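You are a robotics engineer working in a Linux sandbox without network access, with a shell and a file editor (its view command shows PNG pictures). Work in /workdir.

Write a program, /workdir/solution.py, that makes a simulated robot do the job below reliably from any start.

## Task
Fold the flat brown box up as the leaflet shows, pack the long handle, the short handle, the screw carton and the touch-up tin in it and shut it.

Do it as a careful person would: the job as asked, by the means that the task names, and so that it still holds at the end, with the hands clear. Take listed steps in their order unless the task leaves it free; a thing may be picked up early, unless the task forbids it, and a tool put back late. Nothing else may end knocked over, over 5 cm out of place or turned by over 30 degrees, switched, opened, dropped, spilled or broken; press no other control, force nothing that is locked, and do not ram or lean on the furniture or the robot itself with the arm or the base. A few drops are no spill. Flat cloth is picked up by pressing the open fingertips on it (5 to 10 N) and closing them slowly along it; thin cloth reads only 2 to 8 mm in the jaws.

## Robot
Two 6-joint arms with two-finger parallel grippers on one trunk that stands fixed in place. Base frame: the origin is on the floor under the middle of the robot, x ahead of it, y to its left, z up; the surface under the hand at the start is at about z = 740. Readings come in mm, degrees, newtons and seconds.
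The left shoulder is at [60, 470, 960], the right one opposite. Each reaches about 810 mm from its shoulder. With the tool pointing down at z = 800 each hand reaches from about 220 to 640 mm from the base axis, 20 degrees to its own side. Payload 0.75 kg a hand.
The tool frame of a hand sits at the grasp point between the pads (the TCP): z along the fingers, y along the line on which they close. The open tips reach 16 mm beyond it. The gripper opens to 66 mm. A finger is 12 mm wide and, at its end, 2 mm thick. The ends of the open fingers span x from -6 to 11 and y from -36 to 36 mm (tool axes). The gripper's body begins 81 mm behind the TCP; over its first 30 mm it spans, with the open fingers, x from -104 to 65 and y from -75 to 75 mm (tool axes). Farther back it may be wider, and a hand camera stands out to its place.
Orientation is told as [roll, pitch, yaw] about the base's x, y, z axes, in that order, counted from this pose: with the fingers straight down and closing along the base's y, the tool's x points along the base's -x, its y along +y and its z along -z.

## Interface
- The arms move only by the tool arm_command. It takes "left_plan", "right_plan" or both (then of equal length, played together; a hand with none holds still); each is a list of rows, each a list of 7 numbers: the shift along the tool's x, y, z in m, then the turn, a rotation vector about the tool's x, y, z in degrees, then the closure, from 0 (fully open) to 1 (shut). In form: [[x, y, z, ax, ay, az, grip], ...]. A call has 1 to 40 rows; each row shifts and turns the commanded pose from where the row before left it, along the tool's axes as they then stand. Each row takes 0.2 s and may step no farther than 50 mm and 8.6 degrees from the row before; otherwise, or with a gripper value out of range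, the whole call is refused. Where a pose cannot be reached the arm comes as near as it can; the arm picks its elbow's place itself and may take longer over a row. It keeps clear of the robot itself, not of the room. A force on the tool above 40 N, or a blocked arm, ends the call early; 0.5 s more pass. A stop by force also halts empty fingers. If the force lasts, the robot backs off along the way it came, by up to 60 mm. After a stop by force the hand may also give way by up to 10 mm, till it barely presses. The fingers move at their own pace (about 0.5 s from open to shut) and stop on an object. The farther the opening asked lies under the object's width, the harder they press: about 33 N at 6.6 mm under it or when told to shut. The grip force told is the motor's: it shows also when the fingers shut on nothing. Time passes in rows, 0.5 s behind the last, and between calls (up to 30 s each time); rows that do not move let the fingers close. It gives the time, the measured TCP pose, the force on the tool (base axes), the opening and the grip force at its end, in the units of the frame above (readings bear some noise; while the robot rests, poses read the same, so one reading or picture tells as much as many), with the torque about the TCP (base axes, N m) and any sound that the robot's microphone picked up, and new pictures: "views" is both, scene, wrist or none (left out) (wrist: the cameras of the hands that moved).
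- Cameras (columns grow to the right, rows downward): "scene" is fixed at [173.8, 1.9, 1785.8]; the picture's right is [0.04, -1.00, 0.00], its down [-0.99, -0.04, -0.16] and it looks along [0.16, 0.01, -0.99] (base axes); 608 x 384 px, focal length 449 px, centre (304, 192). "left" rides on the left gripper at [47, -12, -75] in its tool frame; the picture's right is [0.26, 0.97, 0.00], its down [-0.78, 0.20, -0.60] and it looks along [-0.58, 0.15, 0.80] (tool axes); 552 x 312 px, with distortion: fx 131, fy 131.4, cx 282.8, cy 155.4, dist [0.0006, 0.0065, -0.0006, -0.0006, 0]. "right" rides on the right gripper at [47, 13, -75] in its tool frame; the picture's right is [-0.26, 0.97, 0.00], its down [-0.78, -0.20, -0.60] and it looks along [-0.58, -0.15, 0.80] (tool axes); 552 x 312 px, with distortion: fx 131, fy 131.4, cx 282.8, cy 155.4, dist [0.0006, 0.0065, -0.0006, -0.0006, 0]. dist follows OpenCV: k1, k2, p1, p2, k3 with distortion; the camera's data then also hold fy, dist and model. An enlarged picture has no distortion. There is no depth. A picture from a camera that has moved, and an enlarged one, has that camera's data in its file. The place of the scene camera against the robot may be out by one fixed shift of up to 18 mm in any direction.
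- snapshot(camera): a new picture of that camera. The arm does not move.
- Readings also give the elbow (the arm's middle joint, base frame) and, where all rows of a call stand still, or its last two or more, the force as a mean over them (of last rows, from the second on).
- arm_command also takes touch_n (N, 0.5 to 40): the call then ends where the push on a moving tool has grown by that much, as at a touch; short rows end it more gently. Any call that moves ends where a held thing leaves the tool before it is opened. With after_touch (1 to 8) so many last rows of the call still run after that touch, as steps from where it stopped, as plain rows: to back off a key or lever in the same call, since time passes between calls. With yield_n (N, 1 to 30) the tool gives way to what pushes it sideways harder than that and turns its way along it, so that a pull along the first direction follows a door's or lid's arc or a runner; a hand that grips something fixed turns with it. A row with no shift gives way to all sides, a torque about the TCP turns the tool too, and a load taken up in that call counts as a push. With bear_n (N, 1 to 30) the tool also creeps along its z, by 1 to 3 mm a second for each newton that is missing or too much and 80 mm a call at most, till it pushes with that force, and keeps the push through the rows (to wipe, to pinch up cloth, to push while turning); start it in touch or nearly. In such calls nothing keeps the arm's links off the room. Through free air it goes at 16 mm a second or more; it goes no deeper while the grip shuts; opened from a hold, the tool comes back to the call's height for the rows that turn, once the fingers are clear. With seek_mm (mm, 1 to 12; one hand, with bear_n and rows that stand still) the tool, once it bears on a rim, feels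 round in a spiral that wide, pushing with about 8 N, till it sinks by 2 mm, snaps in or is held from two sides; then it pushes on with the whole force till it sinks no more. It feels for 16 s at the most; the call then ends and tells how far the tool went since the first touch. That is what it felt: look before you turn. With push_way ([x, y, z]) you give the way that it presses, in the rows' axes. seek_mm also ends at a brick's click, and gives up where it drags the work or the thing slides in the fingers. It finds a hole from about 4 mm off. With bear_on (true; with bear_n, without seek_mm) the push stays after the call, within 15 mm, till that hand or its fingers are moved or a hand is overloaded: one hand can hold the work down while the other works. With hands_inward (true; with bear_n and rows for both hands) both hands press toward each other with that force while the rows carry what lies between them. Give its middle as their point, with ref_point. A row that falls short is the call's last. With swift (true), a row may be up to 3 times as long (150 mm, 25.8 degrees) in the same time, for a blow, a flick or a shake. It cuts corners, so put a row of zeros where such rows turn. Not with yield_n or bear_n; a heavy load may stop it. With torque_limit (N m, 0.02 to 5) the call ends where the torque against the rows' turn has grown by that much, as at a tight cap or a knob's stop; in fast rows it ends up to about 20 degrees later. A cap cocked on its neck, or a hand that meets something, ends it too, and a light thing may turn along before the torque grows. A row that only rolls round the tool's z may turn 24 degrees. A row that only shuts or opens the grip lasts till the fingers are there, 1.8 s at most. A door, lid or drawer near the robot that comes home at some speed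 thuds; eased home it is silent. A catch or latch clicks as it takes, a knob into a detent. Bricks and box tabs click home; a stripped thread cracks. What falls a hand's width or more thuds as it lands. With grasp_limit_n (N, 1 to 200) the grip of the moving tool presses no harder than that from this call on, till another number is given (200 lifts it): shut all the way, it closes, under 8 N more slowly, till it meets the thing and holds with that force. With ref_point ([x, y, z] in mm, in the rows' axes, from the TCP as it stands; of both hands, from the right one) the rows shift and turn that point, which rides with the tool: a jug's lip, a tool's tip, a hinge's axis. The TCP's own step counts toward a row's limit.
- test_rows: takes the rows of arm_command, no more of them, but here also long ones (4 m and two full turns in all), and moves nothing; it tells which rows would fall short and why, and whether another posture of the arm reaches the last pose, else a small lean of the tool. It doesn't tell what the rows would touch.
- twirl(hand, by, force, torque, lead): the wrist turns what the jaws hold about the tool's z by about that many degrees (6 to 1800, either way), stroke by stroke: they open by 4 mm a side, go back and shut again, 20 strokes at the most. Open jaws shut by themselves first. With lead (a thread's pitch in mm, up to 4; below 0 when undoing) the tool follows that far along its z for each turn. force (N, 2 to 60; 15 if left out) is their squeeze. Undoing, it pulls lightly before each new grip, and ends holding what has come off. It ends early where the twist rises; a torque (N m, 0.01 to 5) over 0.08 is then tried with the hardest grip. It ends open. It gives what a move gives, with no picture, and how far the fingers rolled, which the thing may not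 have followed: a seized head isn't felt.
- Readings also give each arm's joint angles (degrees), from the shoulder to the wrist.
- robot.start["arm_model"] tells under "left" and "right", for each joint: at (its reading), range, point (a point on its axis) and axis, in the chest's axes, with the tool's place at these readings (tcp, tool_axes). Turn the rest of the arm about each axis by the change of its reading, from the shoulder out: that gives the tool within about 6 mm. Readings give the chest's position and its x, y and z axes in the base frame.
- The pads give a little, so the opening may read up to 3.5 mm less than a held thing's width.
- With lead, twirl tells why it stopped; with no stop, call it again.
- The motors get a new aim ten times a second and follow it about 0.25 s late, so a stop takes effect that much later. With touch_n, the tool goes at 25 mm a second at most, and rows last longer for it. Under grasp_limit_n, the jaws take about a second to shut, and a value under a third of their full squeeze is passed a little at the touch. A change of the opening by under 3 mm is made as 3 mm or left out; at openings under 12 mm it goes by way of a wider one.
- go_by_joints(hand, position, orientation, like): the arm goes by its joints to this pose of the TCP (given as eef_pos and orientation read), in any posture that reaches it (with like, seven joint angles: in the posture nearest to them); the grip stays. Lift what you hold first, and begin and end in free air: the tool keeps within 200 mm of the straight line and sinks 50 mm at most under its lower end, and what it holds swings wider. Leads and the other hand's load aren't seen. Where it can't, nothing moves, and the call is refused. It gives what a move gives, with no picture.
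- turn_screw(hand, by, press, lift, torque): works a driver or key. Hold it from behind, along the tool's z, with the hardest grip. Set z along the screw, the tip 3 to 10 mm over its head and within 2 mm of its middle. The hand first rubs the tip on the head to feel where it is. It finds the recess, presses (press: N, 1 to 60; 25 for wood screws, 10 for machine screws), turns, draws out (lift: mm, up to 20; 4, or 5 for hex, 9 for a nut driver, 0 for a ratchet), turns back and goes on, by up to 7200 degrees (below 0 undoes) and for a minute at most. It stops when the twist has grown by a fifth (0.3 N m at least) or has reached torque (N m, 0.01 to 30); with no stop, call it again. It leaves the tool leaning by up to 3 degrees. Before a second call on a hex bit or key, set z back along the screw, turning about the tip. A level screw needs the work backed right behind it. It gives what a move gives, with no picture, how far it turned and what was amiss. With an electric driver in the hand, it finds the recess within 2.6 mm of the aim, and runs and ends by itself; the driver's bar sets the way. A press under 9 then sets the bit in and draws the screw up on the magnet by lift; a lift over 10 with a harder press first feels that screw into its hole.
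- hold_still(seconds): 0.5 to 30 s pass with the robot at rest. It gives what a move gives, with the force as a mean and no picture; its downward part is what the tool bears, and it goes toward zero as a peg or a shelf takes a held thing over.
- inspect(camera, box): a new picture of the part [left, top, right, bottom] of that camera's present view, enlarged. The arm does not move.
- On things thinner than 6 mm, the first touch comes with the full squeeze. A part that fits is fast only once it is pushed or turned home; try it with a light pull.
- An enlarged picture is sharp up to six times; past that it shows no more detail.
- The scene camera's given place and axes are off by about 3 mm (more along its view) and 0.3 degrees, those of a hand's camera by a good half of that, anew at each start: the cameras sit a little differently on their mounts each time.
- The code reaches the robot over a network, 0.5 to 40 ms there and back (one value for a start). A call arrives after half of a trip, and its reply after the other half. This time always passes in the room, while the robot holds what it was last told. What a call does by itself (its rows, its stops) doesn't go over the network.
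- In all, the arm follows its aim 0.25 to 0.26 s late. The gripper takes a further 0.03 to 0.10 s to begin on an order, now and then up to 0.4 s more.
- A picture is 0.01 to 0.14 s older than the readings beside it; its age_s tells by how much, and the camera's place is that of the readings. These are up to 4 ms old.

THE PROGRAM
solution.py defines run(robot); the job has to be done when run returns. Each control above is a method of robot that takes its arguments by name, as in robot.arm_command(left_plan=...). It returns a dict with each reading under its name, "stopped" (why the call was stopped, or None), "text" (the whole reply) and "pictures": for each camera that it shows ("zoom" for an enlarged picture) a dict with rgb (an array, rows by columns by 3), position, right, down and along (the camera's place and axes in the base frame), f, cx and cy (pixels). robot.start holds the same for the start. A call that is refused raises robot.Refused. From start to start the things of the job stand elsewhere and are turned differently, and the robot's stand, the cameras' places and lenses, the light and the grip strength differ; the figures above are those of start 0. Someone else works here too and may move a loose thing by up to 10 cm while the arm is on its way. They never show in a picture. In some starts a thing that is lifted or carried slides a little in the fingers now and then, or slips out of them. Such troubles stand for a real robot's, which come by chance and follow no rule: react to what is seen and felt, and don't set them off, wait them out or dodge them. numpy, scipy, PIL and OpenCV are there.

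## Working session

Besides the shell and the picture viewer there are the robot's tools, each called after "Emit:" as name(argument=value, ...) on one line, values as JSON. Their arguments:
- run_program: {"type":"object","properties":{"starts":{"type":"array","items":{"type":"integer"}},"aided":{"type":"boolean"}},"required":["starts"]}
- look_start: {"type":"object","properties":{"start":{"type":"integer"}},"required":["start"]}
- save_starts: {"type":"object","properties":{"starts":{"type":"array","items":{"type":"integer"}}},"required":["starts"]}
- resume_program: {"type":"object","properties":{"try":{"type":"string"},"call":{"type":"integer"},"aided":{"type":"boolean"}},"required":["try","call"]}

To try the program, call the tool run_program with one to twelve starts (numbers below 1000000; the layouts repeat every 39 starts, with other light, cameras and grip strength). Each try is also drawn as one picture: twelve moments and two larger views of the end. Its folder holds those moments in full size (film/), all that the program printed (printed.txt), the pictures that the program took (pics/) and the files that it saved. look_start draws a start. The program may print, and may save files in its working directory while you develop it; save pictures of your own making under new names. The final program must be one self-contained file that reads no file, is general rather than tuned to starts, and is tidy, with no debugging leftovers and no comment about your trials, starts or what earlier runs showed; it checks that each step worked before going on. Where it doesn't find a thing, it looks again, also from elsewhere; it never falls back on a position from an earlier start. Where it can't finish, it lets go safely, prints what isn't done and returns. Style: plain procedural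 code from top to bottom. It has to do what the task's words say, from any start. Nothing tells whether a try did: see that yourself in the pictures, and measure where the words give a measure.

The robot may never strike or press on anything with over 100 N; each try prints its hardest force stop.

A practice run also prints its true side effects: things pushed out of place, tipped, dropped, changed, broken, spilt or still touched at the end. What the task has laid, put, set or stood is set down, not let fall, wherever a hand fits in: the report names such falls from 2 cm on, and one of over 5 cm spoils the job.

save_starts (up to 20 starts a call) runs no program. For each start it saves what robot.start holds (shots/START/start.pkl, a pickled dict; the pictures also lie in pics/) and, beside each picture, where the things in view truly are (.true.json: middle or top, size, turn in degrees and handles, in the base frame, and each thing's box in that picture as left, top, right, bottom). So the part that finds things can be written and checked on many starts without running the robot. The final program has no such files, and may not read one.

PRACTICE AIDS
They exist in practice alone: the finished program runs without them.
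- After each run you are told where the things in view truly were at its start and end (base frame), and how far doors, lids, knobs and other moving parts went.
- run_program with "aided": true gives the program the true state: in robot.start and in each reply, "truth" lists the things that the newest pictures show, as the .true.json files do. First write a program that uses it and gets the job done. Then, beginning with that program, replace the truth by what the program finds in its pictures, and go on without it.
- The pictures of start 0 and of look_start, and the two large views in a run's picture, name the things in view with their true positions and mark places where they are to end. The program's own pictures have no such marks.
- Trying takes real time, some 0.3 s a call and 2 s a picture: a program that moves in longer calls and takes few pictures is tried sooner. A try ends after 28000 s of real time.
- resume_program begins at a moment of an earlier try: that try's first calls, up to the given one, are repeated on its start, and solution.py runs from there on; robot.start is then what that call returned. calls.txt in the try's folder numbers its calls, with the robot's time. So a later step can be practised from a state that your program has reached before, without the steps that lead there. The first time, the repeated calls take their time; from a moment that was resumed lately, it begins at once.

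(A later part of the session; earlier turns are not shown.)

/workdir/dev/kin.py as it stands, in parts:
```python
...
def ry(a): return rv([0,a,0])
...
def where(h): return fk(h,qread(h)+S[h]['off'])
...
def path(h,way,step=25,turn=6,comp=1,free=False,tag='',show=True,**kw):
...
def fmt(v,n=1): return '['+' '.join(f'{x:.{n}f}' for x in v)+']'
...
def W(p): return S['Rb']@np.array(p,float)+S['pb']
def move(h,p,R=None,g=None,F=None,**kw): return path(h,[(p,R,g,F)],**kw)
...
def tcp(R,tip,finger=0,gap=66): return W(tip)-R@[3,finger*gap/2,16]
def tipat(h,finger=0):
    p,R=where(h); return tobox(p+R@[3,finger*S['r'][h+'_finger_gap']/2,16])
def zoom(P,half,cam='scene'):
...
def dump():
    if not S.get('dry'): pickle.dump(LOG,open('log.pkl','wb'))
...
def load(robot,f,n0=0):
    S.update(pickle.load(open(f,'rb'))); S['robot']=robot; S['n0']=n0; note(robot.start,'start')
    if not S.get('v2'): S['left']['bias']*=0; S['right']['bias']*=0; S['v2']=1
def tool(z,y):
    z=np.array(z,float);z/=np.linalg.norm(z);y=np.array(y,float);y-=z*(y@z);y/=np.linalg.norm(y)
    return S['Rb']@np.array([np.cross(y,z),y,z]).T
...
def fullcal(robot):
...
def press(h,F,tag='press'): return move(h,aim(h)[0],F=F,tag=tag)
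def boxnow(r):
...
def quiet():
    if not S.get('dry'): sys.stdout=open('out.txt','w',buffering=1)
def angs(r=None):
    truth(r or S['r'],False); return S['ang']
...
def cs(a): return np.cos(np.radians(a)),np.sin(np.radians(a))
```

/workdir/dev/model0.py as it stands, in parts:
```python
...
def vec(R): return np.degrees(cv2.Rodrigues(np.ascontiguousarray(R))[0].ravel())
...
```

```bash
cd /workdir; ls; ls dev; ls runs | tail -5; cat solution.py
```

```text
dev
pics
runs
shots
solution.py
start0
__pycache__
cal1.py
cal2.py
dry.py
e1.py
e2.py
fr.py
fr2.py
fr3.py
kin.py
kp.py
last.sh
lib0.py
model0.py
mont.py
rect.py
tips.py
top.py
018_start3
019_start3
020_start3
021_start3
022_start3
import sys; sys.path.insert(0,'/workdir/dev')
from kin import *
def run(robot):
    quiet()
    if S.get('dry'): fullcal(robot)
    else: load(robot,'/workdir/runs/009_start3/cal.pkl',23)
    L,Rr='left','right'; S[Rr]['fin']=1
    def Rt(phi): c,s=cs(phi); return S['Rb']@ry(phi)@S['Rb'].T@tool([0,0,-1],[-1,0,0])
    def I(phi,gap,dz=0): R=Rt(phi); return tcp(R,[-101.5+15,-40,3.5+dz],-1,gap),R
    for N in (7,14):
        move(Rr,*I(-2.5,66,80),g=0); move(Rr,*I(-2.5,66,8),step=15,show=False); move(Rr,*I(-2.5,66),step=3,show=False)
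        press(Rr,[0,0,-18]); print(tipat(Rr,-1).round(1),vec(where(Rr)[1]@Rt(0).T).round(1))
        move(Rr,*I(-2.5,62),g=.1,F=[0,0,-18],grasp_limit_n=N,tag='close')
        move(Rr,*I(-2.5,62),g=1,F=[0,0,-18],tag='close')
        for phi in np.arange(-1.5,14,1):
            move(Rr,*I(phi,61),F=[0,0,-16],turn=3,tag=f'rot{phi}',show=False)
            a=angs()['sideL']; o,i=tipat(Rr,1),tipat(Rr,-1); r=S['r']
            print(phi,a,'outer',fmt(o[::2]),'inner',fmt(i[::2]),'rel',round(o[2]-47*cs(a)[1],2),r['right_finger_gap'],r['right_grasp_force'],fmt(r['right_ft_force'],0),r['right_torque'][1],round(r['clock'],1))
            if r['right_finger_gap']<54: break
            if abs(phi-1.5)<.1: LOG.append(('z',robot.inspect(camera=Rr,box=[300,100,380,145]),None))
        move(Rr,*I(phi,66),g=0,F=[0,0,-16],tag='open')
        move(Rr,*I(0,66,40));boxnow(zoom(W([-60,0,20]),200))
    dump()
```

```bash
cd /workdir; cat dev/kin.py
```

```text
import numpy as np, cv2, pickle, sys, time
sys.path.insert(0,'/workdir/dev')
from model0 import *
from scipy.optimize import least_squares
np.set_printoptions(suppress=True,linewidth=170)
R0=np.diag([-1.,1.,-1.])
def ori(rpy): return Rot.from_euler('xyz',rpy,degrees=True).as_matrix()@R0
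def rpy(R): return Rot.from_matrix(R@R0).as_euler('xyz',degrees=True)
def rx(a): return rv([a,0,0])
def ry(a): return rv([0,a,0])
def rz(a): return rv([0,0,a])
CT=ry(-90)@R0
SG={'left':-1,'right':1}
LO=np.array([-175,-104,2,-175,-105,-175.]);HI=np.array([175,70,178,175,126,175.])
def fk(h,q):
    s=SG[h]; A=rz(s*q[0]); B=A@ry(q[1]+q[2]-90); R=B@rx(s*q[3])@ry(q[4])@rx(s*q[5])@CT
    return np.array([60,-s*470,960.])+A@ry(q[1])@[59.55,0,300]+300*B[:,0]+199.7*R[:,2],R
def ik(h,p,R,near=None):
    s=SG[h]
    w=p-199.7*R[:,2]-[60,-s*470,960]
    a=np.arctan2(w[1],w[0]); r=np.hypot(w[0],w[1]); d=np.hypot(r,w[2]); L1=np.hypot(59.55,300)
    if d>L1+299.5: return None
    e=np.arctan2(w[2],r); A=np.arccos((L1**2+d*d-300**2)/(2*L1*d)); B=np.arccos((300**2+d*d-L1**2)/(2*300*d))
    q2=np.degrees(np.arctan2(300,59.55)-e-A); pit=np.degrees(B-e)
    M=(rz(np.degrees(a))@ry(pit)).T@R@CT.T
    q5=np.degrees(np.arccos(np.clip(M[0,0],-1,1))); q4=np.degrees(np.arctan2(M[1,0],-M[2,0])); q6=np.degrees(np.arctan2(M[0,1],M[0,2]))
    return np.array([s*np.degrees(a),q2,pit+90-q2,s*q4,q5,s*q6])
FR=np.array([.15,1.15,.55,.25,.2,.25])
LOG=[];S={}
def note(r,tag=''):
    if 'left_eef_pos' in r: S['r']=r
    LOG.append((tag,r,{h:dict(S[h]) for h in SG if h in S}))
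    return r
def qread(h,r=None):
    r=r or S['r']; return ik(h,np.array(r[h+'_eef_pos']),ori(r[h+'_orientation']))
def where(h): return fk(h,qread(h)+S[h]['off'])
def init(robot):
    S['robot']=robot; S['r']=robot.start; S['v2']=1
    for h in SG:
        q=qread(h); S[h]=dict(cmd=fk(h,q),q=q,lag=np.zeros(6),bias=np.zeros(6),off=np.zeros(6),mount=np.zeros(3),g=0.)
    note(robot.start,'start')
def aim(h): return fk(h,S[h]['q']+S[h]['off'])
def interp(p0,Ra,p1,Rb,step,turn):
    w=vec(Rb@Ra.T); n=max(1,int(np.ceil(max(np.linalg.norm(p1-p0)/step,np.linalg.norm(w)/turn))))
    return [(p0+(p1-p0)*k/n,rv(w*k/n)@Ra) for k in range(1,n+1)]
def slack(q):
    a=np.radians(q[1]); g=(59.55*np.cos(a)+300*np.sin(a)+180*np.sin(np.radians(q[1]+q[2]))+50*fk('right',np.r_[0,q[1:]])[1][0,2])/400
    return np.array([.19,.48+.7*g,.45,.2,.22,.2]),np.array([-.09,-1.5*g,-.2,.28,-.23,-.08])
def mkrows(h,qs,gs,comp=1.,Fs=None):
    A=S[h]; rows=[]
    for i,(q,g) in enumerate(zip(qs,gs)):
        fr,sag=slack(q); F=A.get('F',np.zeros(3)) if Fs is None else Fs[i]
        dq=np.degrees(jac(h,q)[:3].T@F/KP) if F.any() else np.zeros(6)
        if comp: A['lag']=np.clip(A['lag']+3*(q-A['q'])+1.5*(dq-A.get('dq',0)),-fr,fr)
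        A.update(q=q,F=F,dq=dq,g=g)
        p,R=fk(h,q+dq+A['lag']+sag-A['bias'])
        for p1,R1 in interp(*A['cmd'],p,R,49,8.4):
            p0,Ra=A['cmd']; rows.append([float(x) for x in [*(Ra.T@(p1-p0)/1000),*vec(Ra.T@R1),g]]); A['cmd']=(p1,R1)
    return rows
def learn(h,k=.5):
    A=S[h]; A['bias']=A['bias']+.25*k*(qread(h)-A['q'])*(abs(A['lag'])>.9*slack(A['q'])[0])
def path(h,way,step=25,turn=6,comp=1,free=False,tag='',show=True,**kw):
    A=S[h]; p0,Ra=aim(h); g0=A['g']; F0=A.get('F',np.zeros(3)); qs=[];gs=[];Fs=[]
    for w in way:
        w=list(w)+[None]*3
        p,R,g,F=np.array(w[0],float),Ra if w[1] is None else w[1],g0 if w[2] is None else w[2],np.zeros(3) if w[3] is None else S['Rb']@w[3]
        n=max(len(interp(p0,Ra,p,R,step,turn)),int(np.linalg.norm(F-F0)/5))
        for k in range(1,n+1):
            a=p0+(p-p0)*k/n; q=ik(h,a,rv(vec(R@Ra.T)*k/n)@Ra)
            if q is None or ((q-A['off']<LO+1)|(q-A['off']>HI-1)).any(): dump(); raise RuntimeError(f'unreachable {tag} {a} {q}')
            qs.append(q-A['off']);gs.append(g0+(g-g0)*k/n);Fs.append(F0+(F-F0)*k/n)
        p0,Ra,g0,F0=p,R,g,F
    rows=mkrows(h,qs,gs,comp,Fs)
    for i in range(0,len(rows),40):
        r=note(S['robot'].arm_command(**{h+'_plan':rows[i:i+40]},**kw),tag)
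        if r['stopped'] or 'out of reach' in r['text']: rebase(h,r); show=True; break
    if free: learn(h,.4)
    if show: report(h,tag)
    return r
def fmt(v,n=1): return '['+' '.join(f'{x:.{n}f}' for x in v)+']'
def report(h,tag):
    r=S['r'];p,R=where(h);pa,Ra=aim(h); old=dict(S.get('ang',{})); truth(r,False)
    extra=[l for l in r['text'].split('\n') if not l.startswith(('clock','left_','right_','chest','left joints','right joints','stops so'))]
    ch=' '.join(f'{k}={v:.1f}' for k,v in S['ang'].items() if abs(v-S.setdefault('shown',{}).get(k,0))>.25 and not S['shown'].update({k:v}))
    c=[t['centre']+[t['yaw'],t['tilt']] for t in r.get('truth',[]) if t['name']=='flat brown box']
    if c and ('c0' not in S or abs(np.array(c[0])-S['c0']).max()>1): S['c0']=np.array(c[0]); ch+=' box'+fmt(c[0],0)
    print(f"{len(LOG)-1+S.get('n0',0)} {tag} {h[0]} tip{fmt(tipat(h,S[h].get('fin',0)))} e{fmt(p-pa)} F{fmt(r[h+'_ft_force'],0)} o{fmt(r[[k for k in SG if k!=h][0]+'_ft_force'],0)} g{r[h+'_finger_gap']:.1f}/{r[h+'_grasp_force']:.0f} M{fmt(r[h+'_torque'],1)}",ch,*extra)
def tobox(p): return S['Rb'].T@(p-S['pb']) if 'Rb' in S else p
def W(p): return S['Rb']@np.array(p,float)+S['pb']
def move(h,p,R=None,g=None,F=None,**kw): return path(h,[(p,R,g,F)],**kw)
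def settle(h,tol=1.,n=3,tag='settle'):
    A=S[h]
    for i in range(n):
        e=A['q']-qread(h)
        if np.linalg.norm(where(h)[0]-aim(h)[0])<tol: break
        big=abs(e)>[.05,.08,.08,.3,.25,.5]
        same=e*A['lag']>0
        A['bias']=A['bias']-np.where(big,np.where(same,.8*e,.3*e),0)
        A['lag']=np.where(big,np.sign(e)*FR*np.where(same,1,.85),A['lag'])
        note(S['robot'].arm_command(**{h+'_plan':mkrows(h,[A['q']],[A['g']],0)}),tag)
    report(h,tag+str(i))
def sync(h,p,R):
    q=ik(h,np.array(p,float),R)-S[h]['off']; p,R=fk(h,q)
    S[h].update(q=q,cmd=(p,R),lag=np.zeros(6),F=np.zeros(3),dq=0)
    note(S['robot'].go_by_joints(hand=h,position=[float(x) for x in p],orientation=[float(x) for x in rpy(R)],like=[float(x) for x in np.insert(q,2,0)]),'sync'); report(h,'sync')
def tcp(R,tip,finger=0,gap=66): return W(tip)-R@[3,finger*gap/2,16]
def tipat(h,finger=0):
    p,R=where(h); return tobox(p+R@[3,finger*S['r'][h+'_finger_gap']/2,16])
def zoom(P,half,cam='scene'):
    pic=S['scene']
    d=np.array(P)-pic['position']; z=d@pic['along']
    u=pic['cx']+pic['f']*(d@pic['right'])/z; v=pic['cy']+pic['f']*(d@pic['down'])/z
    H,Wd=pic['rgb'].shape[:2]
    hw=half*pic['f']/z*Wd/H; hh=half*pic['f']/z
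    r=S['robot'].inspect(camera=cam,box=[int(round(x)) for x in [max(0,u-hw),max(0,v-hh),min(Wd,u+hw),min(H,v+hh)]])
    LOG.append(('zoom',r,None)); truth(r,False)
    return r
NM={'left side':'sideL','right side':'sideR','front wall':'front','wall top':'top','inner wall':'inner','back wall':'back','lid':'lid','lid flap':'flap','left front ear':'fearL','right front ear':'fearR','left back ear':'bearL','right back ear':'bearR','left lid wing':'wingL','right lid wing':'wingR'}
def truth(r,show=True):
    a={NM[t['name'][15:]]:t['now'] for t in r.get('truth',[]) if t['name'][15:] in NM}
    b=[(t['centre'],t['yaw'],t['tilt']) for t in r.get('truth',[]) if t['name']=='flat brown box']
    S.setdefault('ang',{}).update(a)
    if show: print('    truth',*b,' '.join(f'{k}={v:.0f}' for k,v in sorted(a.items()) if abs(v)>.5),'| 0:',','.join(k for k,v in sorted(a.items()) if abs(v)<=.5))
    return a
def dump():
    if not S.get('dry'): pickle.dump(LOG,open('log.pkl','wb'))
def save(name):
    if not S.get('dry'): pickle.dump({k:v for k,v in S.items() if k not in('robot','r')},open(name+'.pkl','wb')); print('saved',name,'at call',len(LOG)-1+S.get('n0',0))
def load(robot,f,n0=0):
    S.update(pickle.load(open(f,'rb'))); S['robot']=robot; S['n0']=n0; note(robot.start,'start')
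    if not S.get('v2'): S['left']['bias']*=0; S['right']['bias']*=0; S['v2']=1
def tool(z,y):
    z=np.array(z,float);z/=np.linalg.norm(z);y=np.array(y,float);y-=z*(y@z);y/=np.linalg.norm(y)
    return S['Rb']@np.array([np.cross(y,z),y,z]).T
def radial(h,p,yaw,out,side=0):
    a=np.degrees(np.arctan2(p[1]+SG[h]*470,p[0]-60))
    return rz(a)@rv([side,-out,0])@rz(yaw-a)@R0
def calibrate(h,views):
    import cal1
    obs=[]
    for p,yaw,tx,ty in views:
        r=move(h,p,radial(h,p,yaw,tx,ty),views='wrist',tag='cal',show=False,free=True)
        pic=r['pictures'][h]; Rc,pc=campose(pic); q=qread(h); pt,Rt=fk(h,q)
        obs.append((pic,q,Rt.T@Rc,Rt.T@(pc-pt)))
    if S.get('dry'): return
    import tips
    rz_=S['robot'].inspect(camera=h,box=[200,90,366,184]); LOG.append(('zoom',rz_,None)); m=tips.fitmount(h,S['r'],rz_['pictures']['zoom']); print('mount',m)
    x=np.zeros(9);Rb,pb=S['Rb'],S['pb']
    def cam(x,o):
        p,R=fk(h,o[1]+x[:6]); return Rb.T@R@o[2],Rb.T@(p+R@(o[3]+x[6:9])-pb)
    for it in range(3):
        F=[(o,cal1.fit(o[0],*cam(x,o),**({'rngs':(6,4,3)} if it else {}))) for o in obs]; F=[(o,f) for o,f in F if f and f[2]>80]
        def res(x):
            r=[]
            for o,f in F:
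                R,p=cam(x,o); r+=[*((p-f[1])/(f[4][:3].max()*.5+.3)),*(vec(R@f[0].T)/(f[4][3:].max()*.5+.1))]
            return np.r_[r,x[:6]/3,(x[6:]-m[0])/.5]
        x=least_squares(res,x,loss='soft_l1').x
    print(h,len(F),'off',x.round(2),'res',res(x).std().round(2))
    S[h]['off']=x[:6];S[h]['mount']=x[6:9]
def fullcal(robot):
    import cal1
    init(robot); S['scene']=robot.start['pictures']['scene']
    sync('left',[300,380,1000],R0); sync('right',[330,-380,1000],R0); note(robot.snapshot(camera='scene'))
    S['Rb'],S['pb']=cal1.boxtruth(LOG); print('box',vec(S['Rb']),S['pb'])
    for h,s in (('left',1),('right',-1)):
        c=S['pb']+[0,0,0] if s>0 else np.array([360,-40,740.])
        V=[(c+[dx,s*dy,dz],-s*yaw,tx,s*ty) for dx,dy,dz,yaw,tx,ty in [(0,60,130,45,10,0),(20,0,90,-10,25,10),(-30,20,100,100,20,-25),(30,40,80,140,25,20),(-20,-30,70,60,33,0),(-30,80,140,0,-5,5),(0,30,90,90,20,25)]]
        calibrate(h,V)
        move(h,aim(h)[0]*[1,1,0]+[0,0,950],show=False); move(h,[300,s*330,950],R0,show=False)
    save('cal')
def jac(h,q):
    p,R=fk(h,q); Jm=np.zeros((6,6))
    for j in range(6):
        d=np.zeros(6);d[j]=.01; p2,R2=fk(h,q+d); Jm[:3,j]=(p2-p)/1000/np.radians(.01); Jm[3:,j]=vec(R2@R.T)/.01
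    return Jm
KP=np.array([130,180,350,80,200,20.])
def press(h,F,tag='press'): return move(h,aim(h)[0],F=F,tag=tag)
def boxnow(r):
    "dev: box pose from truth pivots"
    if S.get('dry'): return
    ang=truth(r,False); T=poses(S['ang']); A=[];B=[]
    for t in r.get('truth',[]):
        if t['name']=='flat brown box': A.append([0,0]);B.append(t['centre'][:2])
        n=NM.get(t['name'][15:])
        if n:
            piv={'fearL':(-125.35,-88.5),'fearR':(125.35,-88.5),'bearL':(-125.35,88.5),'bearR':(125.35,88.5),'wingL':(-97,225.6),'wingR':(97,225.6)}.get(n,PANELS[n][1])
            R,p=T[PANELS[n][0]]; A.append((R@[*piv,1.5]+p)[:2]); B.append(t['pivot'][:2])
    if len(A)<4: print('   few truth'); return
    A=np.array(A,float);B=np.array(B);a=A-A.mean(0);b=B-B.mean(0)
    yaw=np.degrees(np.arctan2((a[:,0]*b[:,1]-a[:,1]*b[:,0]).sum(),(a*b).sum())); R=rv([0,0,yaw])
    S['Rb'],S['pb']=R,np.r_[B.mean(0)-R[:2,:2]@A.mean(0),740.]; print('   box',S['pb'].round(1),round(yaw,2),'res',abs(b-a@R[:2,:2].T).max().round(1))
def still(h,n=2,g=None,tag='still',**kw):
    A=S[h]; g=A['g'] if g is None else g
    r=note(S['robot'].arm_command(**{h+'_plan':mkrows(h,[A['q']]*n,[g]*n,0)},**kw),tag); report(h,tag); return r
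def quiet():
    if not S.get('dry'): sys.stdout=open('out.txt','w',buffering=1)
def angs(r=None):
    truth(r or S['r'],False); return S['ang']
def rebase(h,r):
    print('STOP')
    for k in SG:
        A=S[k]; q=qread(k)
        if 'now the measured' in r['text'] and (k==h or k+' hand' in r['stopped']): A.update(q=q,cmd=fk(k,q+slack(q)[1]-A['bias']),lag=np.zeros(6),F=np.zeros(3),dq=0)
        elif k==h: A.update(q=q,cmd=fk(k,q+A['lag']+slack(q)[1]-A['bias']))
def cs(a): return np.cos(np.radians(a)),np.sin(np.radians(a))
```

```bash
cd /workdir; cat dev/model0.py dev/cal1.py dev/tips.py dev/dry.py dev/last.sh; sh dev/last.sh 200 | head -60
```

```text
import numpy as np, cv2
from scipy.spatial.transform import Rotation as Rot
def rv(v): return cv2.Rodrigues(np.radians(np.asarray(v,float)))[0]
def vec(R): return np.degrees(cv2.Rodrigues(np.ascontiguousarray(R))[0].ravel())
def mirror(half): return half+[(-u,v) for u,v in half[::-1]]
PANELS={
 'base':(None,(0,0),(0,0),mirror([(101.5,-91.5),(101.5,91.5)])),
 'front':('base',(0,-91.5),(-1,0),mirror([(102.3,-139.5),(102.3,-97),(101.3,-91.5)])),
 'top':('front',(0,-139.5),(-1,0),mirror([(98.3,-145.8),(98.3,-139.5)])),
 'inner':('top',(0,-145.8),(-1,0),mirror([(95.5,-191.8),(98.3,-145.8)])),
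 'back':('base',(0,91.5),(1,0),mirror([(101,91.5),(101,139.5)])),
 'lid':('back',(0,139.5),(1,0),mirror([(97,139.5),(97,311.7)])),
 'flap':('lid',(0,311.7),(1,0),mirror([(91.3,311.7),(80.3,350.7)]))}
for s,n in ((-1,'L'),(1,'R')):
    def side(P): return [(s*u,v) for u,v in P][::s]
    PANELS['side'+n]=('base',(s*101.5,0),(0,-s),side([(101.5,-88.5),(148.7,-88.5),(148.7,88.5),(101.5,88.5)]))
    PANELS['fear'+n]=('side'+n,(0,-88.5),(-1,0),side([(104,-147.6),(136.7,-147.6),(146.7,-127.5),(146.7,-88.5),(104,-88.5)]))
    PANELS['bear'+n]=('side'+n,(0,88.5),(1,0),side([(104,88.5),(146.7,88.5),(146.7,123),(136.7,143),(104,143)]))
    PANELS['wing'+n]=('lid',(s*97,0),(0,-s),side([(97,145.5),(104,147),(113,152.5),(121.5,162),(129.5,175),(136.3,189),(136.3,289),(97,304.5)]))
def poses(ang):
    T={'base':(np.eye(3),np.zeros(3))}
    for n,(par,piv,ax,_) in PANELS.items():
        if par:
            R=rv(np.array([*ax,0.])*ang.get(n,0.)); p=np.array([*piv,1.5])
            Rp,tp=T[par]; T[n]=(Rp@R,Rp@(p-R@p)+tp)
    return T
def inside(poly,q,m=0.):
    a=np.array(poly); e=np.roll(a,-1,0)-a; e/=np.linalg.norm(e,axis=1)[:,None]
    d=q[:,None,:2]-a
    return ((e[:,0]*d[...,1]-e[:,1]*d[...,0])>m).all(1)
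def samples(step=4):
    out=[]
    for n,(_,_,_,poly) in PANELS.items():
        a=np.array(poly,float)
        for p,q in zip(a,np.roll(a,-1,0)):
            L=np.linalg.norm(q-p); k=max(1,int(L/step)); t=(q-p)/L
            for i in range(k):
                x=p+(q-p)*(i+.5)/k; o=np.array([t[1],-t[0]])
                if n=='inner' and x[1]<-191 and 35<abs(x[0])<76: continue
                hinge=any(inside(P[3],(x+o*4)[None])[0] for m,P in PANELS.items())
                out.append((n,x,t,hinge))
    return out
def project(pic,c):
    x=c[:,:2]/np.maximum(c[:,2:],1e-3)
    if 'dist' in pic:
        k1,k2,p1,p2,k3=pic['dist']; r2=(x**2).sum(1); g=1+r2*(k1+r2*(k2+r2*k3)); a,b=x.T
        x=np.stack([a*g+2*p1*a*b+p2*(r2+2*a*a),b*g+p1*(r2+2*b*b)+2*p2*a*b],1)
    return x*[pic['f'],pic.get('fy',pic['f'])]+[pic['cx'],pic['cy']]
def campose(pic):
    R=np.array([pic['right'],pic['down'],pic['along']]).T
    U,_,V=np.linalg.svd(R)
    return U@V,np.array(pic['position'],float)
import sys,pickle; sys.path.insert(0,'dev')
from model0 import *
from scipy.ndimage import map_coordinates
from scipy.optimize import least_squares
SM=[s for s in samples() if not s[3]]
X=np.array([[*s[1],3.] for s in SM]); TT=np.array([[*s[2],0] for s in SM]); OO=np.stack([TT[:,1],-TT[:,0],TT[:,2]],1)
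def feats(pic):
    im=cv2.GaussianBlur(pic['rgb'].astype(np.float32),(0,0),0.7); s=im.sum(2)
    return (im[...,0]-im[...,2])/(s+15),s
SL=[]
for s in (-1,1):
    for u in np.arange(40,72,3): SL.append(([s*u,-84.75,2.2],[1,0,0]))
    for v in np.arange(96,136,4): SL.append(([s*102.5,v,2.5],[0,1,0]))
XS=np.array([a for a,b in SL]);TS=np.array([b for a,b in SL],float)
def fit(pic,R,p,rngs=(24,16,10,6,4,3,3)):
    ch,lum=feats(pic); H,W=ch.shape
    for rg in rngs:
        P=X.copy(); P[((p-X)*OO).sum(1)>0,2]=0.5
        c=(P-p)@R; q=project(pic,c); q2=project(pic,(P+TT-p)@R); t=q2-q; sc=np.linalg.norm(t,axis=1); t/=sc[:,None]+1e-9
        n=np.stack([t[:,1],-t[:,0]],1); n*=np.sign(((project(pic,(P+OO-p)@R)-q)*n).sum(1))[:,None]
        ok=(c[:,2]>20)&(q>3).all(1)&(q<[W-3,H-3]).all(1)
        P,q,n,sc=P[ok],q[ok],n[ok],sc[ok]
        d=np.arange(-rg-3,rg+3.01,.5); pts=q[:,None]+d[:,None]*n[:,None]-.5
        C=map_coordinates(ch,[pts[...,1],pts[...,0]],order=1,mode='nearest'); Lm=map_coordinates(lum,[pts[...,1],pts[...,0]],order=1,mode='nearest')
        g=C[:,4:-8]-C[:,8:-4]; a=C[:,:-12]; b=C[:,12:]
        g=g*(a>0.12)*(b<0.03)*(Lm[:,12:]>90)
        k=g.argmax(1); i=np.arange(len(k)); good=(g[i,k]>0.05)&(k>0)&(k<g.shape[1]-1)
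        kk=np.clip(k,1,g.shape[1]-2); den=g[i,kk-1]-2*g[i,kk]+g[i,kk+1]
        off=d[6:-6][kk]+.25*(g[i,kk-1]-g[i,kk+1])/np.where(abs(den)>1e-6,den,1)
        P,tg,n,sc=P[good],(q+off[:,None]*n)[good],n[good],sc[good]
        if rg<=6:
            c=(XS-p)@R; q=project(pic,c); t=project(pic,(XS+TS-p)@R)-q; s2=np.linalg.norm(t,axis=1); t/=s2[:,None]+1e-9; m=np.stack([t[:,1],-t[:,0]],1)
            ok=(c[:,2]>20)&(q>6).all(1)&(q<[W-6,H-6]).all(1)
            d=np.arange(-8,8.01,.5); pts=q[:,None]+d[:,None]*m[:,None]-.5
            Lm=map_coordinates(lum,[pts[...,1],pts[...,0]],order=1,mode='nearest');C=map_coordinates(ch,[pts[...,1],pts[...,0]],order=1,mode='nearest')
            bg=np.minimum(Lm[:,0],Lm[:,-1]); w=np.clip(bg[:,None]*.85-Lm,0,None)
            ok&=(C[:,0]>.12)&(C[:,-1]>.12)&(w.max(1)>.15*bg)
            off=(w*d).sum(1)/(w.sum(1)+1e-6)
            P=np.vstack([P,XS[ok]]);tg=np.vstack([tg,(q+off[:,None]*m)[ok]]);n=np.vstack([n,m[ok]]);sc=np.r_[sc,s2[ok]]
        if len(P)<15: return None
        def res(x): return np.r_[((project(pic,(P-p-x[:3])@(rv(x[3:])@R))-tg)*n).sum(1),x[:3]/20,x[3:]/5]
        o=least_squares(res,np.zeros(6),loss='cauchy',f_scale=max(.5,rg/6),max_nfev=15)
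        p=p+o.x[:3];R=rv(o.x[3:])@R
    cov=np.linalg.inv(o.jac.T@o.jac)
    r=res(o.x)[:-6]
    return R,p,(abs(r)<1).sum(),np.median(abs(r)),np.sqrt(np.diag(cov)),tg
def boxtruth(L):
    parts={}
    for tag,r,_ in L:
        for t in r.get('truth',[]) or []: parts.setdefault(t['name'],t)
    M={'left side':'sideL','right side':'sideR','front wall':'front','wall top':'top','inner wall':'inner','back wall':'back','lid':'lid','lid flap':'flap'}
    A=[];B=[]
    for k,n in M.items():
        t=parts.get('flat brown box '+k)
        if t: A.append(PANELS[n][1]);B.append(t['pivot'][:2])
    A=np.array(A,float);B=np.array(B);a=A-A.mean(0);b=B-B.mean(0)
    yaw=np.degrees(np.arctan2((a[:,0]*b[:,1]-a[:,1]*b[:,0]).sum(),(a*b).sum())); R=rv([0,0,yaw])
    return R,np.r_[B.mean(0)-R[:2,:2]@A.mean(0),740.]
if __name__=='__main__':
    L=pickle.load(open(sys.argv[1]+'/log.pkl','rb'))
    Rb,pb=boxtruth(L); print(vec(Rb),pb); out=[];ims=[]
    for i,(tag,r,_) in enumerate(L):
        if tag not in('cal',): continue
        for h in ('left','right'):
            pic=r['pictures'].get(h)
            if pic is None: continue
            Rc,pc=campose(pic)
            f=fit(pic,Rb.T@Rc,Rb.T@(pc-pb))
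            if f is None: print(i,'fail'); continue
            R,p=Rb@f[0],Rb@f[1]+pb
            tcp=np.array(r[h+'_eef_pos']); E=R@Rc.T
            dt=p+E@(tcp-pc)-tcp
            print(i,h[0],'dtcp',dt.round(1),'rot',vec(E).round(1),'tool',vec(Rc.T@R).round(1),f[2],round(f[3],2),f[4][:3].max().round(1))
            out.append(dict(i=i,h=h,E=E,dt=dt,n=f[2],med=f[3],sd=f[4],r={k:v for k,v in r.items() if k not in('pictures','truth')},Rc=Rc,pc=pc))
            im=pic['rgb'].copy()
            for q in project(pic,(X-f[1])@f[0])[((X-f[1])@f[0])[:,2]>20]: 
                if abs(q).max()<2000: cv2.circle(im,(int(q[0]),int(q[1])),1,(0,255,0),-1)
            ims.append(im)
    pickle.dump((out,L[0][1]['arm_model']),open(sys.argv[1]+'/cal.pkl','wb'))
    cv2.imwrite('/tmp/a.png',np.vstack([np.hstack(ims[k*18:k*18+18:6]) for k in range(3)])[...,::-1])
import sys; sys.path.insert(0,'/workdir/dev')
from kin import *
from scipy.ndimage import map_coordinates
SH=np.array([7.7,-2.0,.205,.141,.431,3.16])
def tipedges(gap,sh=SH,n=14,far=30):
    xa,xb,ka,kb,m,th=sh; P=[];T=[]
    for s in(-1,1):
        y=s*gap/2
        for a,d,ts in (([xb,y,16],[xa-xb,0,0],np.linspace(.15,.85,8)),([xb,y,16],[-kb,0,-1],np.linspace(3,far,n)),([xa,y+s*th,16],[ka,s*m,-1],np.linspace(3,far,n))):
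            for t in ts: P.append(np.array(a)+t*np.array(d));T.append(np.array(d)/np.linalg.norm(d))
    return np.array(P),np.array(T)
def findtips(pic,Rc,pc,gap,sh,rg):
    P,T=tipedges(gap,sh); lum=np.log(cv2.GaussianBlur(pic['rgb'].astype(np.float32).max(2),(0,0),1.)+12)
    q=project(pic,(P-pc)@Rc); t=project(pic,(P+T-pc)@Rc)-q; t/=np.linalg.norm(t,axis=1)[:,None]; n=np.stack([t[:,1],-t[:,0]],1)
    mid=np.array([[3,np.sign(p[1])*(gap/2+3),min(p[2],8)-3] for p in P]); n*=np.sign(((q-project(pic,(mid-pc)@Rc))*n).sum(1))[:,None]
    d=np.arange(-rg-2,rg+2.01,.5); pts=q[:,None]+d[:,None]*n[:,None]-.5
    Lm=np.exp(map_coordinates(lum,[pts[...,1],pts[...,0]],order=1,mode='nearest')); g=Lm[:,4:]-Lm[:,:-4]
    k=g.argmax(1);i=np.arange(len(k));kk=np.clip(k,1,g.shape[1]-2);den=g[i,kk-1]-2*g[i,kk]+g[i,kk+1]
    off=d[2:-2][kk]+.25*(g[i,kk-1]-g[i,kk+1])/np.where(abs(den)>1e-6,den,1)
    H,Wd=lum.shape
    return q+off[:,None]*n,n,(g[i,k]>10)&(k==kk)&(q>4).all(1)&(q<[Wd-4,H-4]).all(1)
def camtool(h,r,pic):
    Rc,pc=campose(pic); p,R=fk(h,qread(h,r)); return R.T@Rc,R.T@(pc-p)
def fitmount(h,r,pic,rgs=(20,10,5,3)):
    Rc,pc=camtool(h,r,pic); gap=r[h+'_finger_gap']; m=np.zeros(3)
    for rg in rgs:
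        tg,n,ok=findtips(pic,Rc,pc+m,gap,SH,rg); P=tipedges(gap)[0]
        s=least_squares(lambda m:np.r_[((project(pic,(P-pc-m)@Rc)-tg)*n).sum(1)[ok],m/10],m,loss='cauchy',f_scale=rg/5); m=s.x
    return m,np.median(abs(s.fun)),ok.sum()
if __name__=='__main__':
    L=pickle.load(open('runs/007_start3/log.pkl','rb'))
    Z=[(L[i-1][1],L[i][1]['pictures']['zoom']) for i in range(len(L)) if L[i][0]=='zoom'][:3]
    x=np.r_[1.6,3.2,SH]
    for rg in(15,8,4,3):
        O=[(pic,*camtool('left',r,pic),r['left_finger_gap']) for r,pic in Z]
        F=[findtips(pic,Rc,pc+[-2.3,*x[:2]],gap,x[2:],rg) for pic,Rc,pc,gap in O]
        def res(x): return np.concatenate([((project(pic,(tipedges(gap,x[2:])[0]-pc-[-2.3,*x[:2]])@Rc)-tg)*n).sum(1)[ok] for (pic,Rc,pc,gap),(tg,n,ok) in zip(O,F)])
        s=least_squares(res,x,loss='cauchy',f_scale=rg/5);x=s.x;print(x.round(3),np.median(abs(s.fun)),len(s.fun))
    SH[:]=x[2:]
    for h in SG:
        A=[]
        for i in range(40):
            r=pickle.load(open(f'shots/{i}/start.pkl','rb')); m,e,n=fitmount(h,r,r['pictures'][h],(6,3,2,2)); A.append([*m,e,n,*(camtool(h,r,r['pictures'][h])[1]+m)])
        A=np.array(A); A=A[(A[:,3]<.2)&(A[:,4]>45)]; print(h,len(A),A.mean(0).round(2),A.std(0).round(2))
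import sys,pickle,json,runpy,types; sys.path.insert(0,'/workdir/dev')
import kin; from kin import *
st=pickle.load(open(f'/workdir/shots/{sys.argv[1]}/start.pkl','rb'))
st['truth']=sum([json.load(open(f'/workdir/shots/{sys.argv[1]}/pics/000_{c}.true.json'))['things'] for c in('scene','left','right')],[])
S['dry']=True
def reply(**kw):
    r=dict(st)
    for h in SG:
        if h in S:
            p,R=fk(h,S[h]['q']); r[h+'_eef_pos']=list(p); r[h+'_orientation']=list(rpy(R))
    r['text']=''; r['pictures']=dict(st['pictures'],zoom=st['pictures']['scene'])
    for k in('left_plan','right_plan'):
        for row in kw.get(k,[]): assert np.linalg.norm(row[:3])<.05 and np.linalg.norm(row[3:6])<8.6,row
    return r
rob=types.SimpleNamespace(start=st,arm_command=reply,inspect=reply,snapshot=reply,hold_still=reply,go_by_joints=reply)
kin.report=lambda h,tag: print(tag,h[0],tobox(aim(h)[0]).round(0),S[h]['q'].round(0)) if len(sys.argv)>2 else None
import collections; S['ang']=collections.defaultdict(float); kin.truth=lambda *a,**k:{}
runpy.run_path('/workdir/solution.py')['run'](rob); print('dry ok')
cd /workdir; cat $(ls -d runs/* | tail -1)/out.txt | cut -c1-${1:-200}
24  r tip[-153.6 -41.8 80.2] e[-1.2 -1.9 -0.6] F[-4 -11 0] o[1 -1 -2] g66.0/0 M[-0.0 0.1 -0.0]  box[390 8 741 -2 0]
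27 press r tip[-154.0 -40.1 -1.1] e[-1.5 -0.1 -1.7] F[-0 0 27] o[2 -0 0] g66.0/0 M[-0.2 -0.9 -0.1] 
[-88.  -40.2   1.8] [-0.1 -2.5 -0. ]
28 close r tip[-148.7 -40.3 -0.7] e[-1.1 -0.1 -1.5] F[-5 -9 23] o[2 -0 -0] g60.3/0 M[0.1 -0.8 0.0] 
29 close r tip[-147.7 -40.1 -0.6] e[-0.6 0.0 -1.5] F[-4 -6 24] o[1 -1 -0] g59.2/6 M[0.0 -0.7 -0.0] 
-1.5 1.2 outer [-147.6 0.3] inner [-88.5 1.9] rel -0.7 59.2 5.4 [-5 -8 20] -0.74 76.5
-0.5 2.4 outer [-147.6 1.3] inner [-88.5 1.9] rel -0.69 59.1 5.0 [-5 -9 21] -0.77 77.2
0.5 3.9 outer [-147.6 2.4] inner [-88.5 1.8] rel -0.78 59.1 5.5 [-5 -8 23] -0.94 77.9
1.5 4.8 outer [-147.5 3.2] inner [-88.4 1.8] rel -0.77 59.1 5.5 [-5 -9 20] -0.81 78.7
2.5 6.3 outer [-147.4 4.4] inner [-88.4 1.8] rel -0.76 59.0 5.3 [-6 -9 24] -0.96 79.4
3.5 7.2 outer [-147.4 5.2] inner [-88.5 1.8] rel -0.74 59.0 5.2 [-6 -8 19] -0.86 80.1
4.5 8.6 outer [-147.1 6.6] inner [-88.4 1.9] rel -0.38 58.9 5.1 [-4 -8 20] -0.82 80.8
5.5 8.9 outer [-147.0 7.4] inner [-88.4 1.8] rel 0.08 58.9 5.1 [-5 -9 19] -0.83 81.6
6.5 0.0 outer [-132.2 6.3] inner [-91.7 1.8] rel 6.34 40.8 1.3 [3 -1 18] -0.28 82.9
40 open r tip[-153.8 -39.3 9.6] e[-2.1 0.6 -1.6] F[4 6 22] o[2 -1 -1] g65.0/0 M[-0.3 -0.5 -0.1] 
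41  r tip[-153.6 -38.3 43.6] e[-1.1 1.4 -0.1] F[5 11 -3] o[1 -1 -0] g65.7/0 M[0.2 -0.1 0.0]  box[389 6 742 -2 0]
   box [388.6   6.6 740. ] -1.92 res 0.9
43  r tip[-154.2 -41.1 78.8] e[-1.8 -1.1 -2.1] F[2 4 -4] o[0 0 1] g65.7/0 M[0.2 -0.1 0.0] 
46 press r tip[-153.9 -40.2 -1.1] e[-1.7 -0.2 -1.7] F[-0 3 30] o[1 -1 -0] g65.6/0 M[-0.3 -1.0 -0.1] 
[-88.4 -40.4   1.8] [-0.3 -2.5 -0.2]
47 close r tip[-147.4 -40.5 -0.7] e[-0.5 -0.3 -1.6] F[-3 -1 24] o[1 -1 -1] g58.9/1 M[-0.3 -0.6 -0.0] 
48 close r tip[-147.0 -40.3 -0.7] e[-0.3 -0.2 -1.6] F[-2 -1 28] o[1 -0 -1] g58.5/15 M[-0.4 -0.8 -0.0] 
-1.5 1.1 outer [-147.0 0.2] inner [-88.6 1.8] rel -0.69 58.4 14.7 [-5 -8 21] -0.76 97.4
-0.5 2.4 outer [-147.3 1.5] inner [-88.9 2.1] rel -0.43 58.4 14.2 [-5 -10 20] -0.73 98.2
0.5 3.9 outer [-147.3 2.6] inner [-89.0 1.8] rel -0.63 58.3 14.3 [-6 -8 20] -0.77 98.9
1.5 4.9 outer [-147.2 3.4] inner [-89.0 1.8] rel -0.66 58.3 14.1 [-6 -8 19] -0.79 99.6
2.5 6.2 outer [-147.2 4.2] inner [-88.9 1.7] rel -0.83 58.3 13.7 [-6 -8 20] -0.78 100.4
3.5 7.2 outer [-147.1 5.1] inner [-89.0 1.7] rel -0.81 58.2 13.5 [-5 -8 19] -0.76 101.1
4.5 8.7 outer [-146.8 6.3] inner [-88.9 1.7] rel -0.84 58.1 13.8 [-4 -7 21] -0.87 101.8
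5.5 9.6 outer [-146.7 7.1] inner [-88.9 1.7] rel -0.77 58.1 13.7 [-5 -9 20] -0.85 102.5
6.5 11.0 outer [-146.6 8.2] inner [-89.0 1.8] rel -0.77 58.0 13.7 [-6 -7 19] -0.85 103.3
7.5 12.3 outer [-146.3 9.2] inner [-88.9 1.8] rel -0.77 57.9 13.2 [-4 -6 22] -0.99 104.0
8.5 13.3 outer [-146.0 10.0] inner [-88.8 1.6] rel -0.83 57.8 12.7 [-6 -10 20] -0.86 104.7
9.5 14.8 outer [-145.8 11.6] inner [-88.8 1.8] rel -0.44 57.8 12.5 [-6 -10 20] -0.86 105.4
10.5 0.0 outer [-130.6 9.0] inner [-92.5 2.1] rel 9.01 38.7 0.7 [-0 -5 17] -0.4 106.7
63 open r tip[-153.8 -39.6 14.4] e[-3.1 0.3 -1.4] F[3 6 21] o[0 -0 -2] g64.5/0 M[-0.3 -0.4 -0.0]  box[387 6 741 -2 0]
64  r tip[-153.9 -39.3 44.2] e[-1.5 0.7 0.5] F[6 11 -2] o[1 0 0] g65.6/0 M[-0.2 0.2 0.0] 
   box [387.2   4.6 740. ] -2.13 res 1.2
```

View /workdir/start0/pics/000_scene.png

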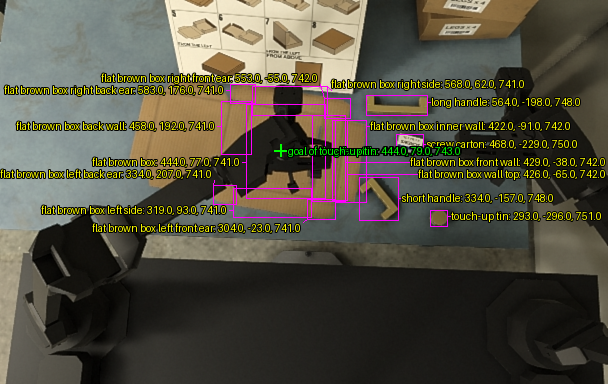

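```bash
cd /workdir
cat > solution.py <<'E'
import sys; sys.path.insert(0,'/workdir/dev')
from kin import *
def run(robot):
    quiet()
    if S.get('dry'): fullcal(robot)
    else: load(robot,'/workdir/runs/009_start3/cal.pkl',23)
    L,Rr='left','right'; S[Rr]['fin']=1
    def Rt(phi): c,s=cs(phi); return S['Rb']@ry(phi)@S['Rb'].T@tool([0,0,-1],[-1,0,0])
    def I(phi,gap,dz=0): R=Rt(phi); return tcp(R,[-101.5+15,-40,3.5+dz],-1,gap),R
    for N in (24,):
        move(Rr,*I(-2.5,66,80),g=0); move(Rr,*I(-2.5,66,8),step=15,show=False); move(Rr,*I(-2.5,66),step=3,show=False)
        press(Rr,[0,0,-18]); print(tipat(Rr,-1).round(1),vec(where(Rr)[1]@Rt(0).T).round(1))
        move(Rr,*I(-2.5,62),g=.1,F=[0,0,-18],grasp_limit_n=N,tag='close')
        move(Rr,*I(-2.5,62),g=1,F=[0,0,-18],tag='close')
        for phi in np.arange(0,42,2):
            gap=S['r']['right_finger_gap']+3
            move(Rr,*I(phi,gap),F=[0,0,-16],turn=3,tag=f'rot{phi}',show=False)
            a=angs()['sideL']; o,i=tipat(Rr,1),tipat(Rr,-1); r=S['r']
            print(phi,a,'outer',fmt(o[::2]),'inner',fmt(i[::2]),'rel',round(o[2]-47*cs(a)[1],2),r['right_finger_gap'],r['right_grasp_force'],fmt(r['right_ft_force'],0),r['right_torque'][1],round(r['clock'],1))
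            if r['right_finger_gap']<45 or r['stopped']: break
        zoom(W([-60,0,20]),200)
        move(Rr,*I(phi,66),g=0,F=[0,0,-16],tag='open')
        move(Rr,*I(0,66,60));boxnow(zoom(W([-60,0,20]),200))
    dump()
E
python3 dev/dry.py 3 | tail -1
```

```text
dry ok
```

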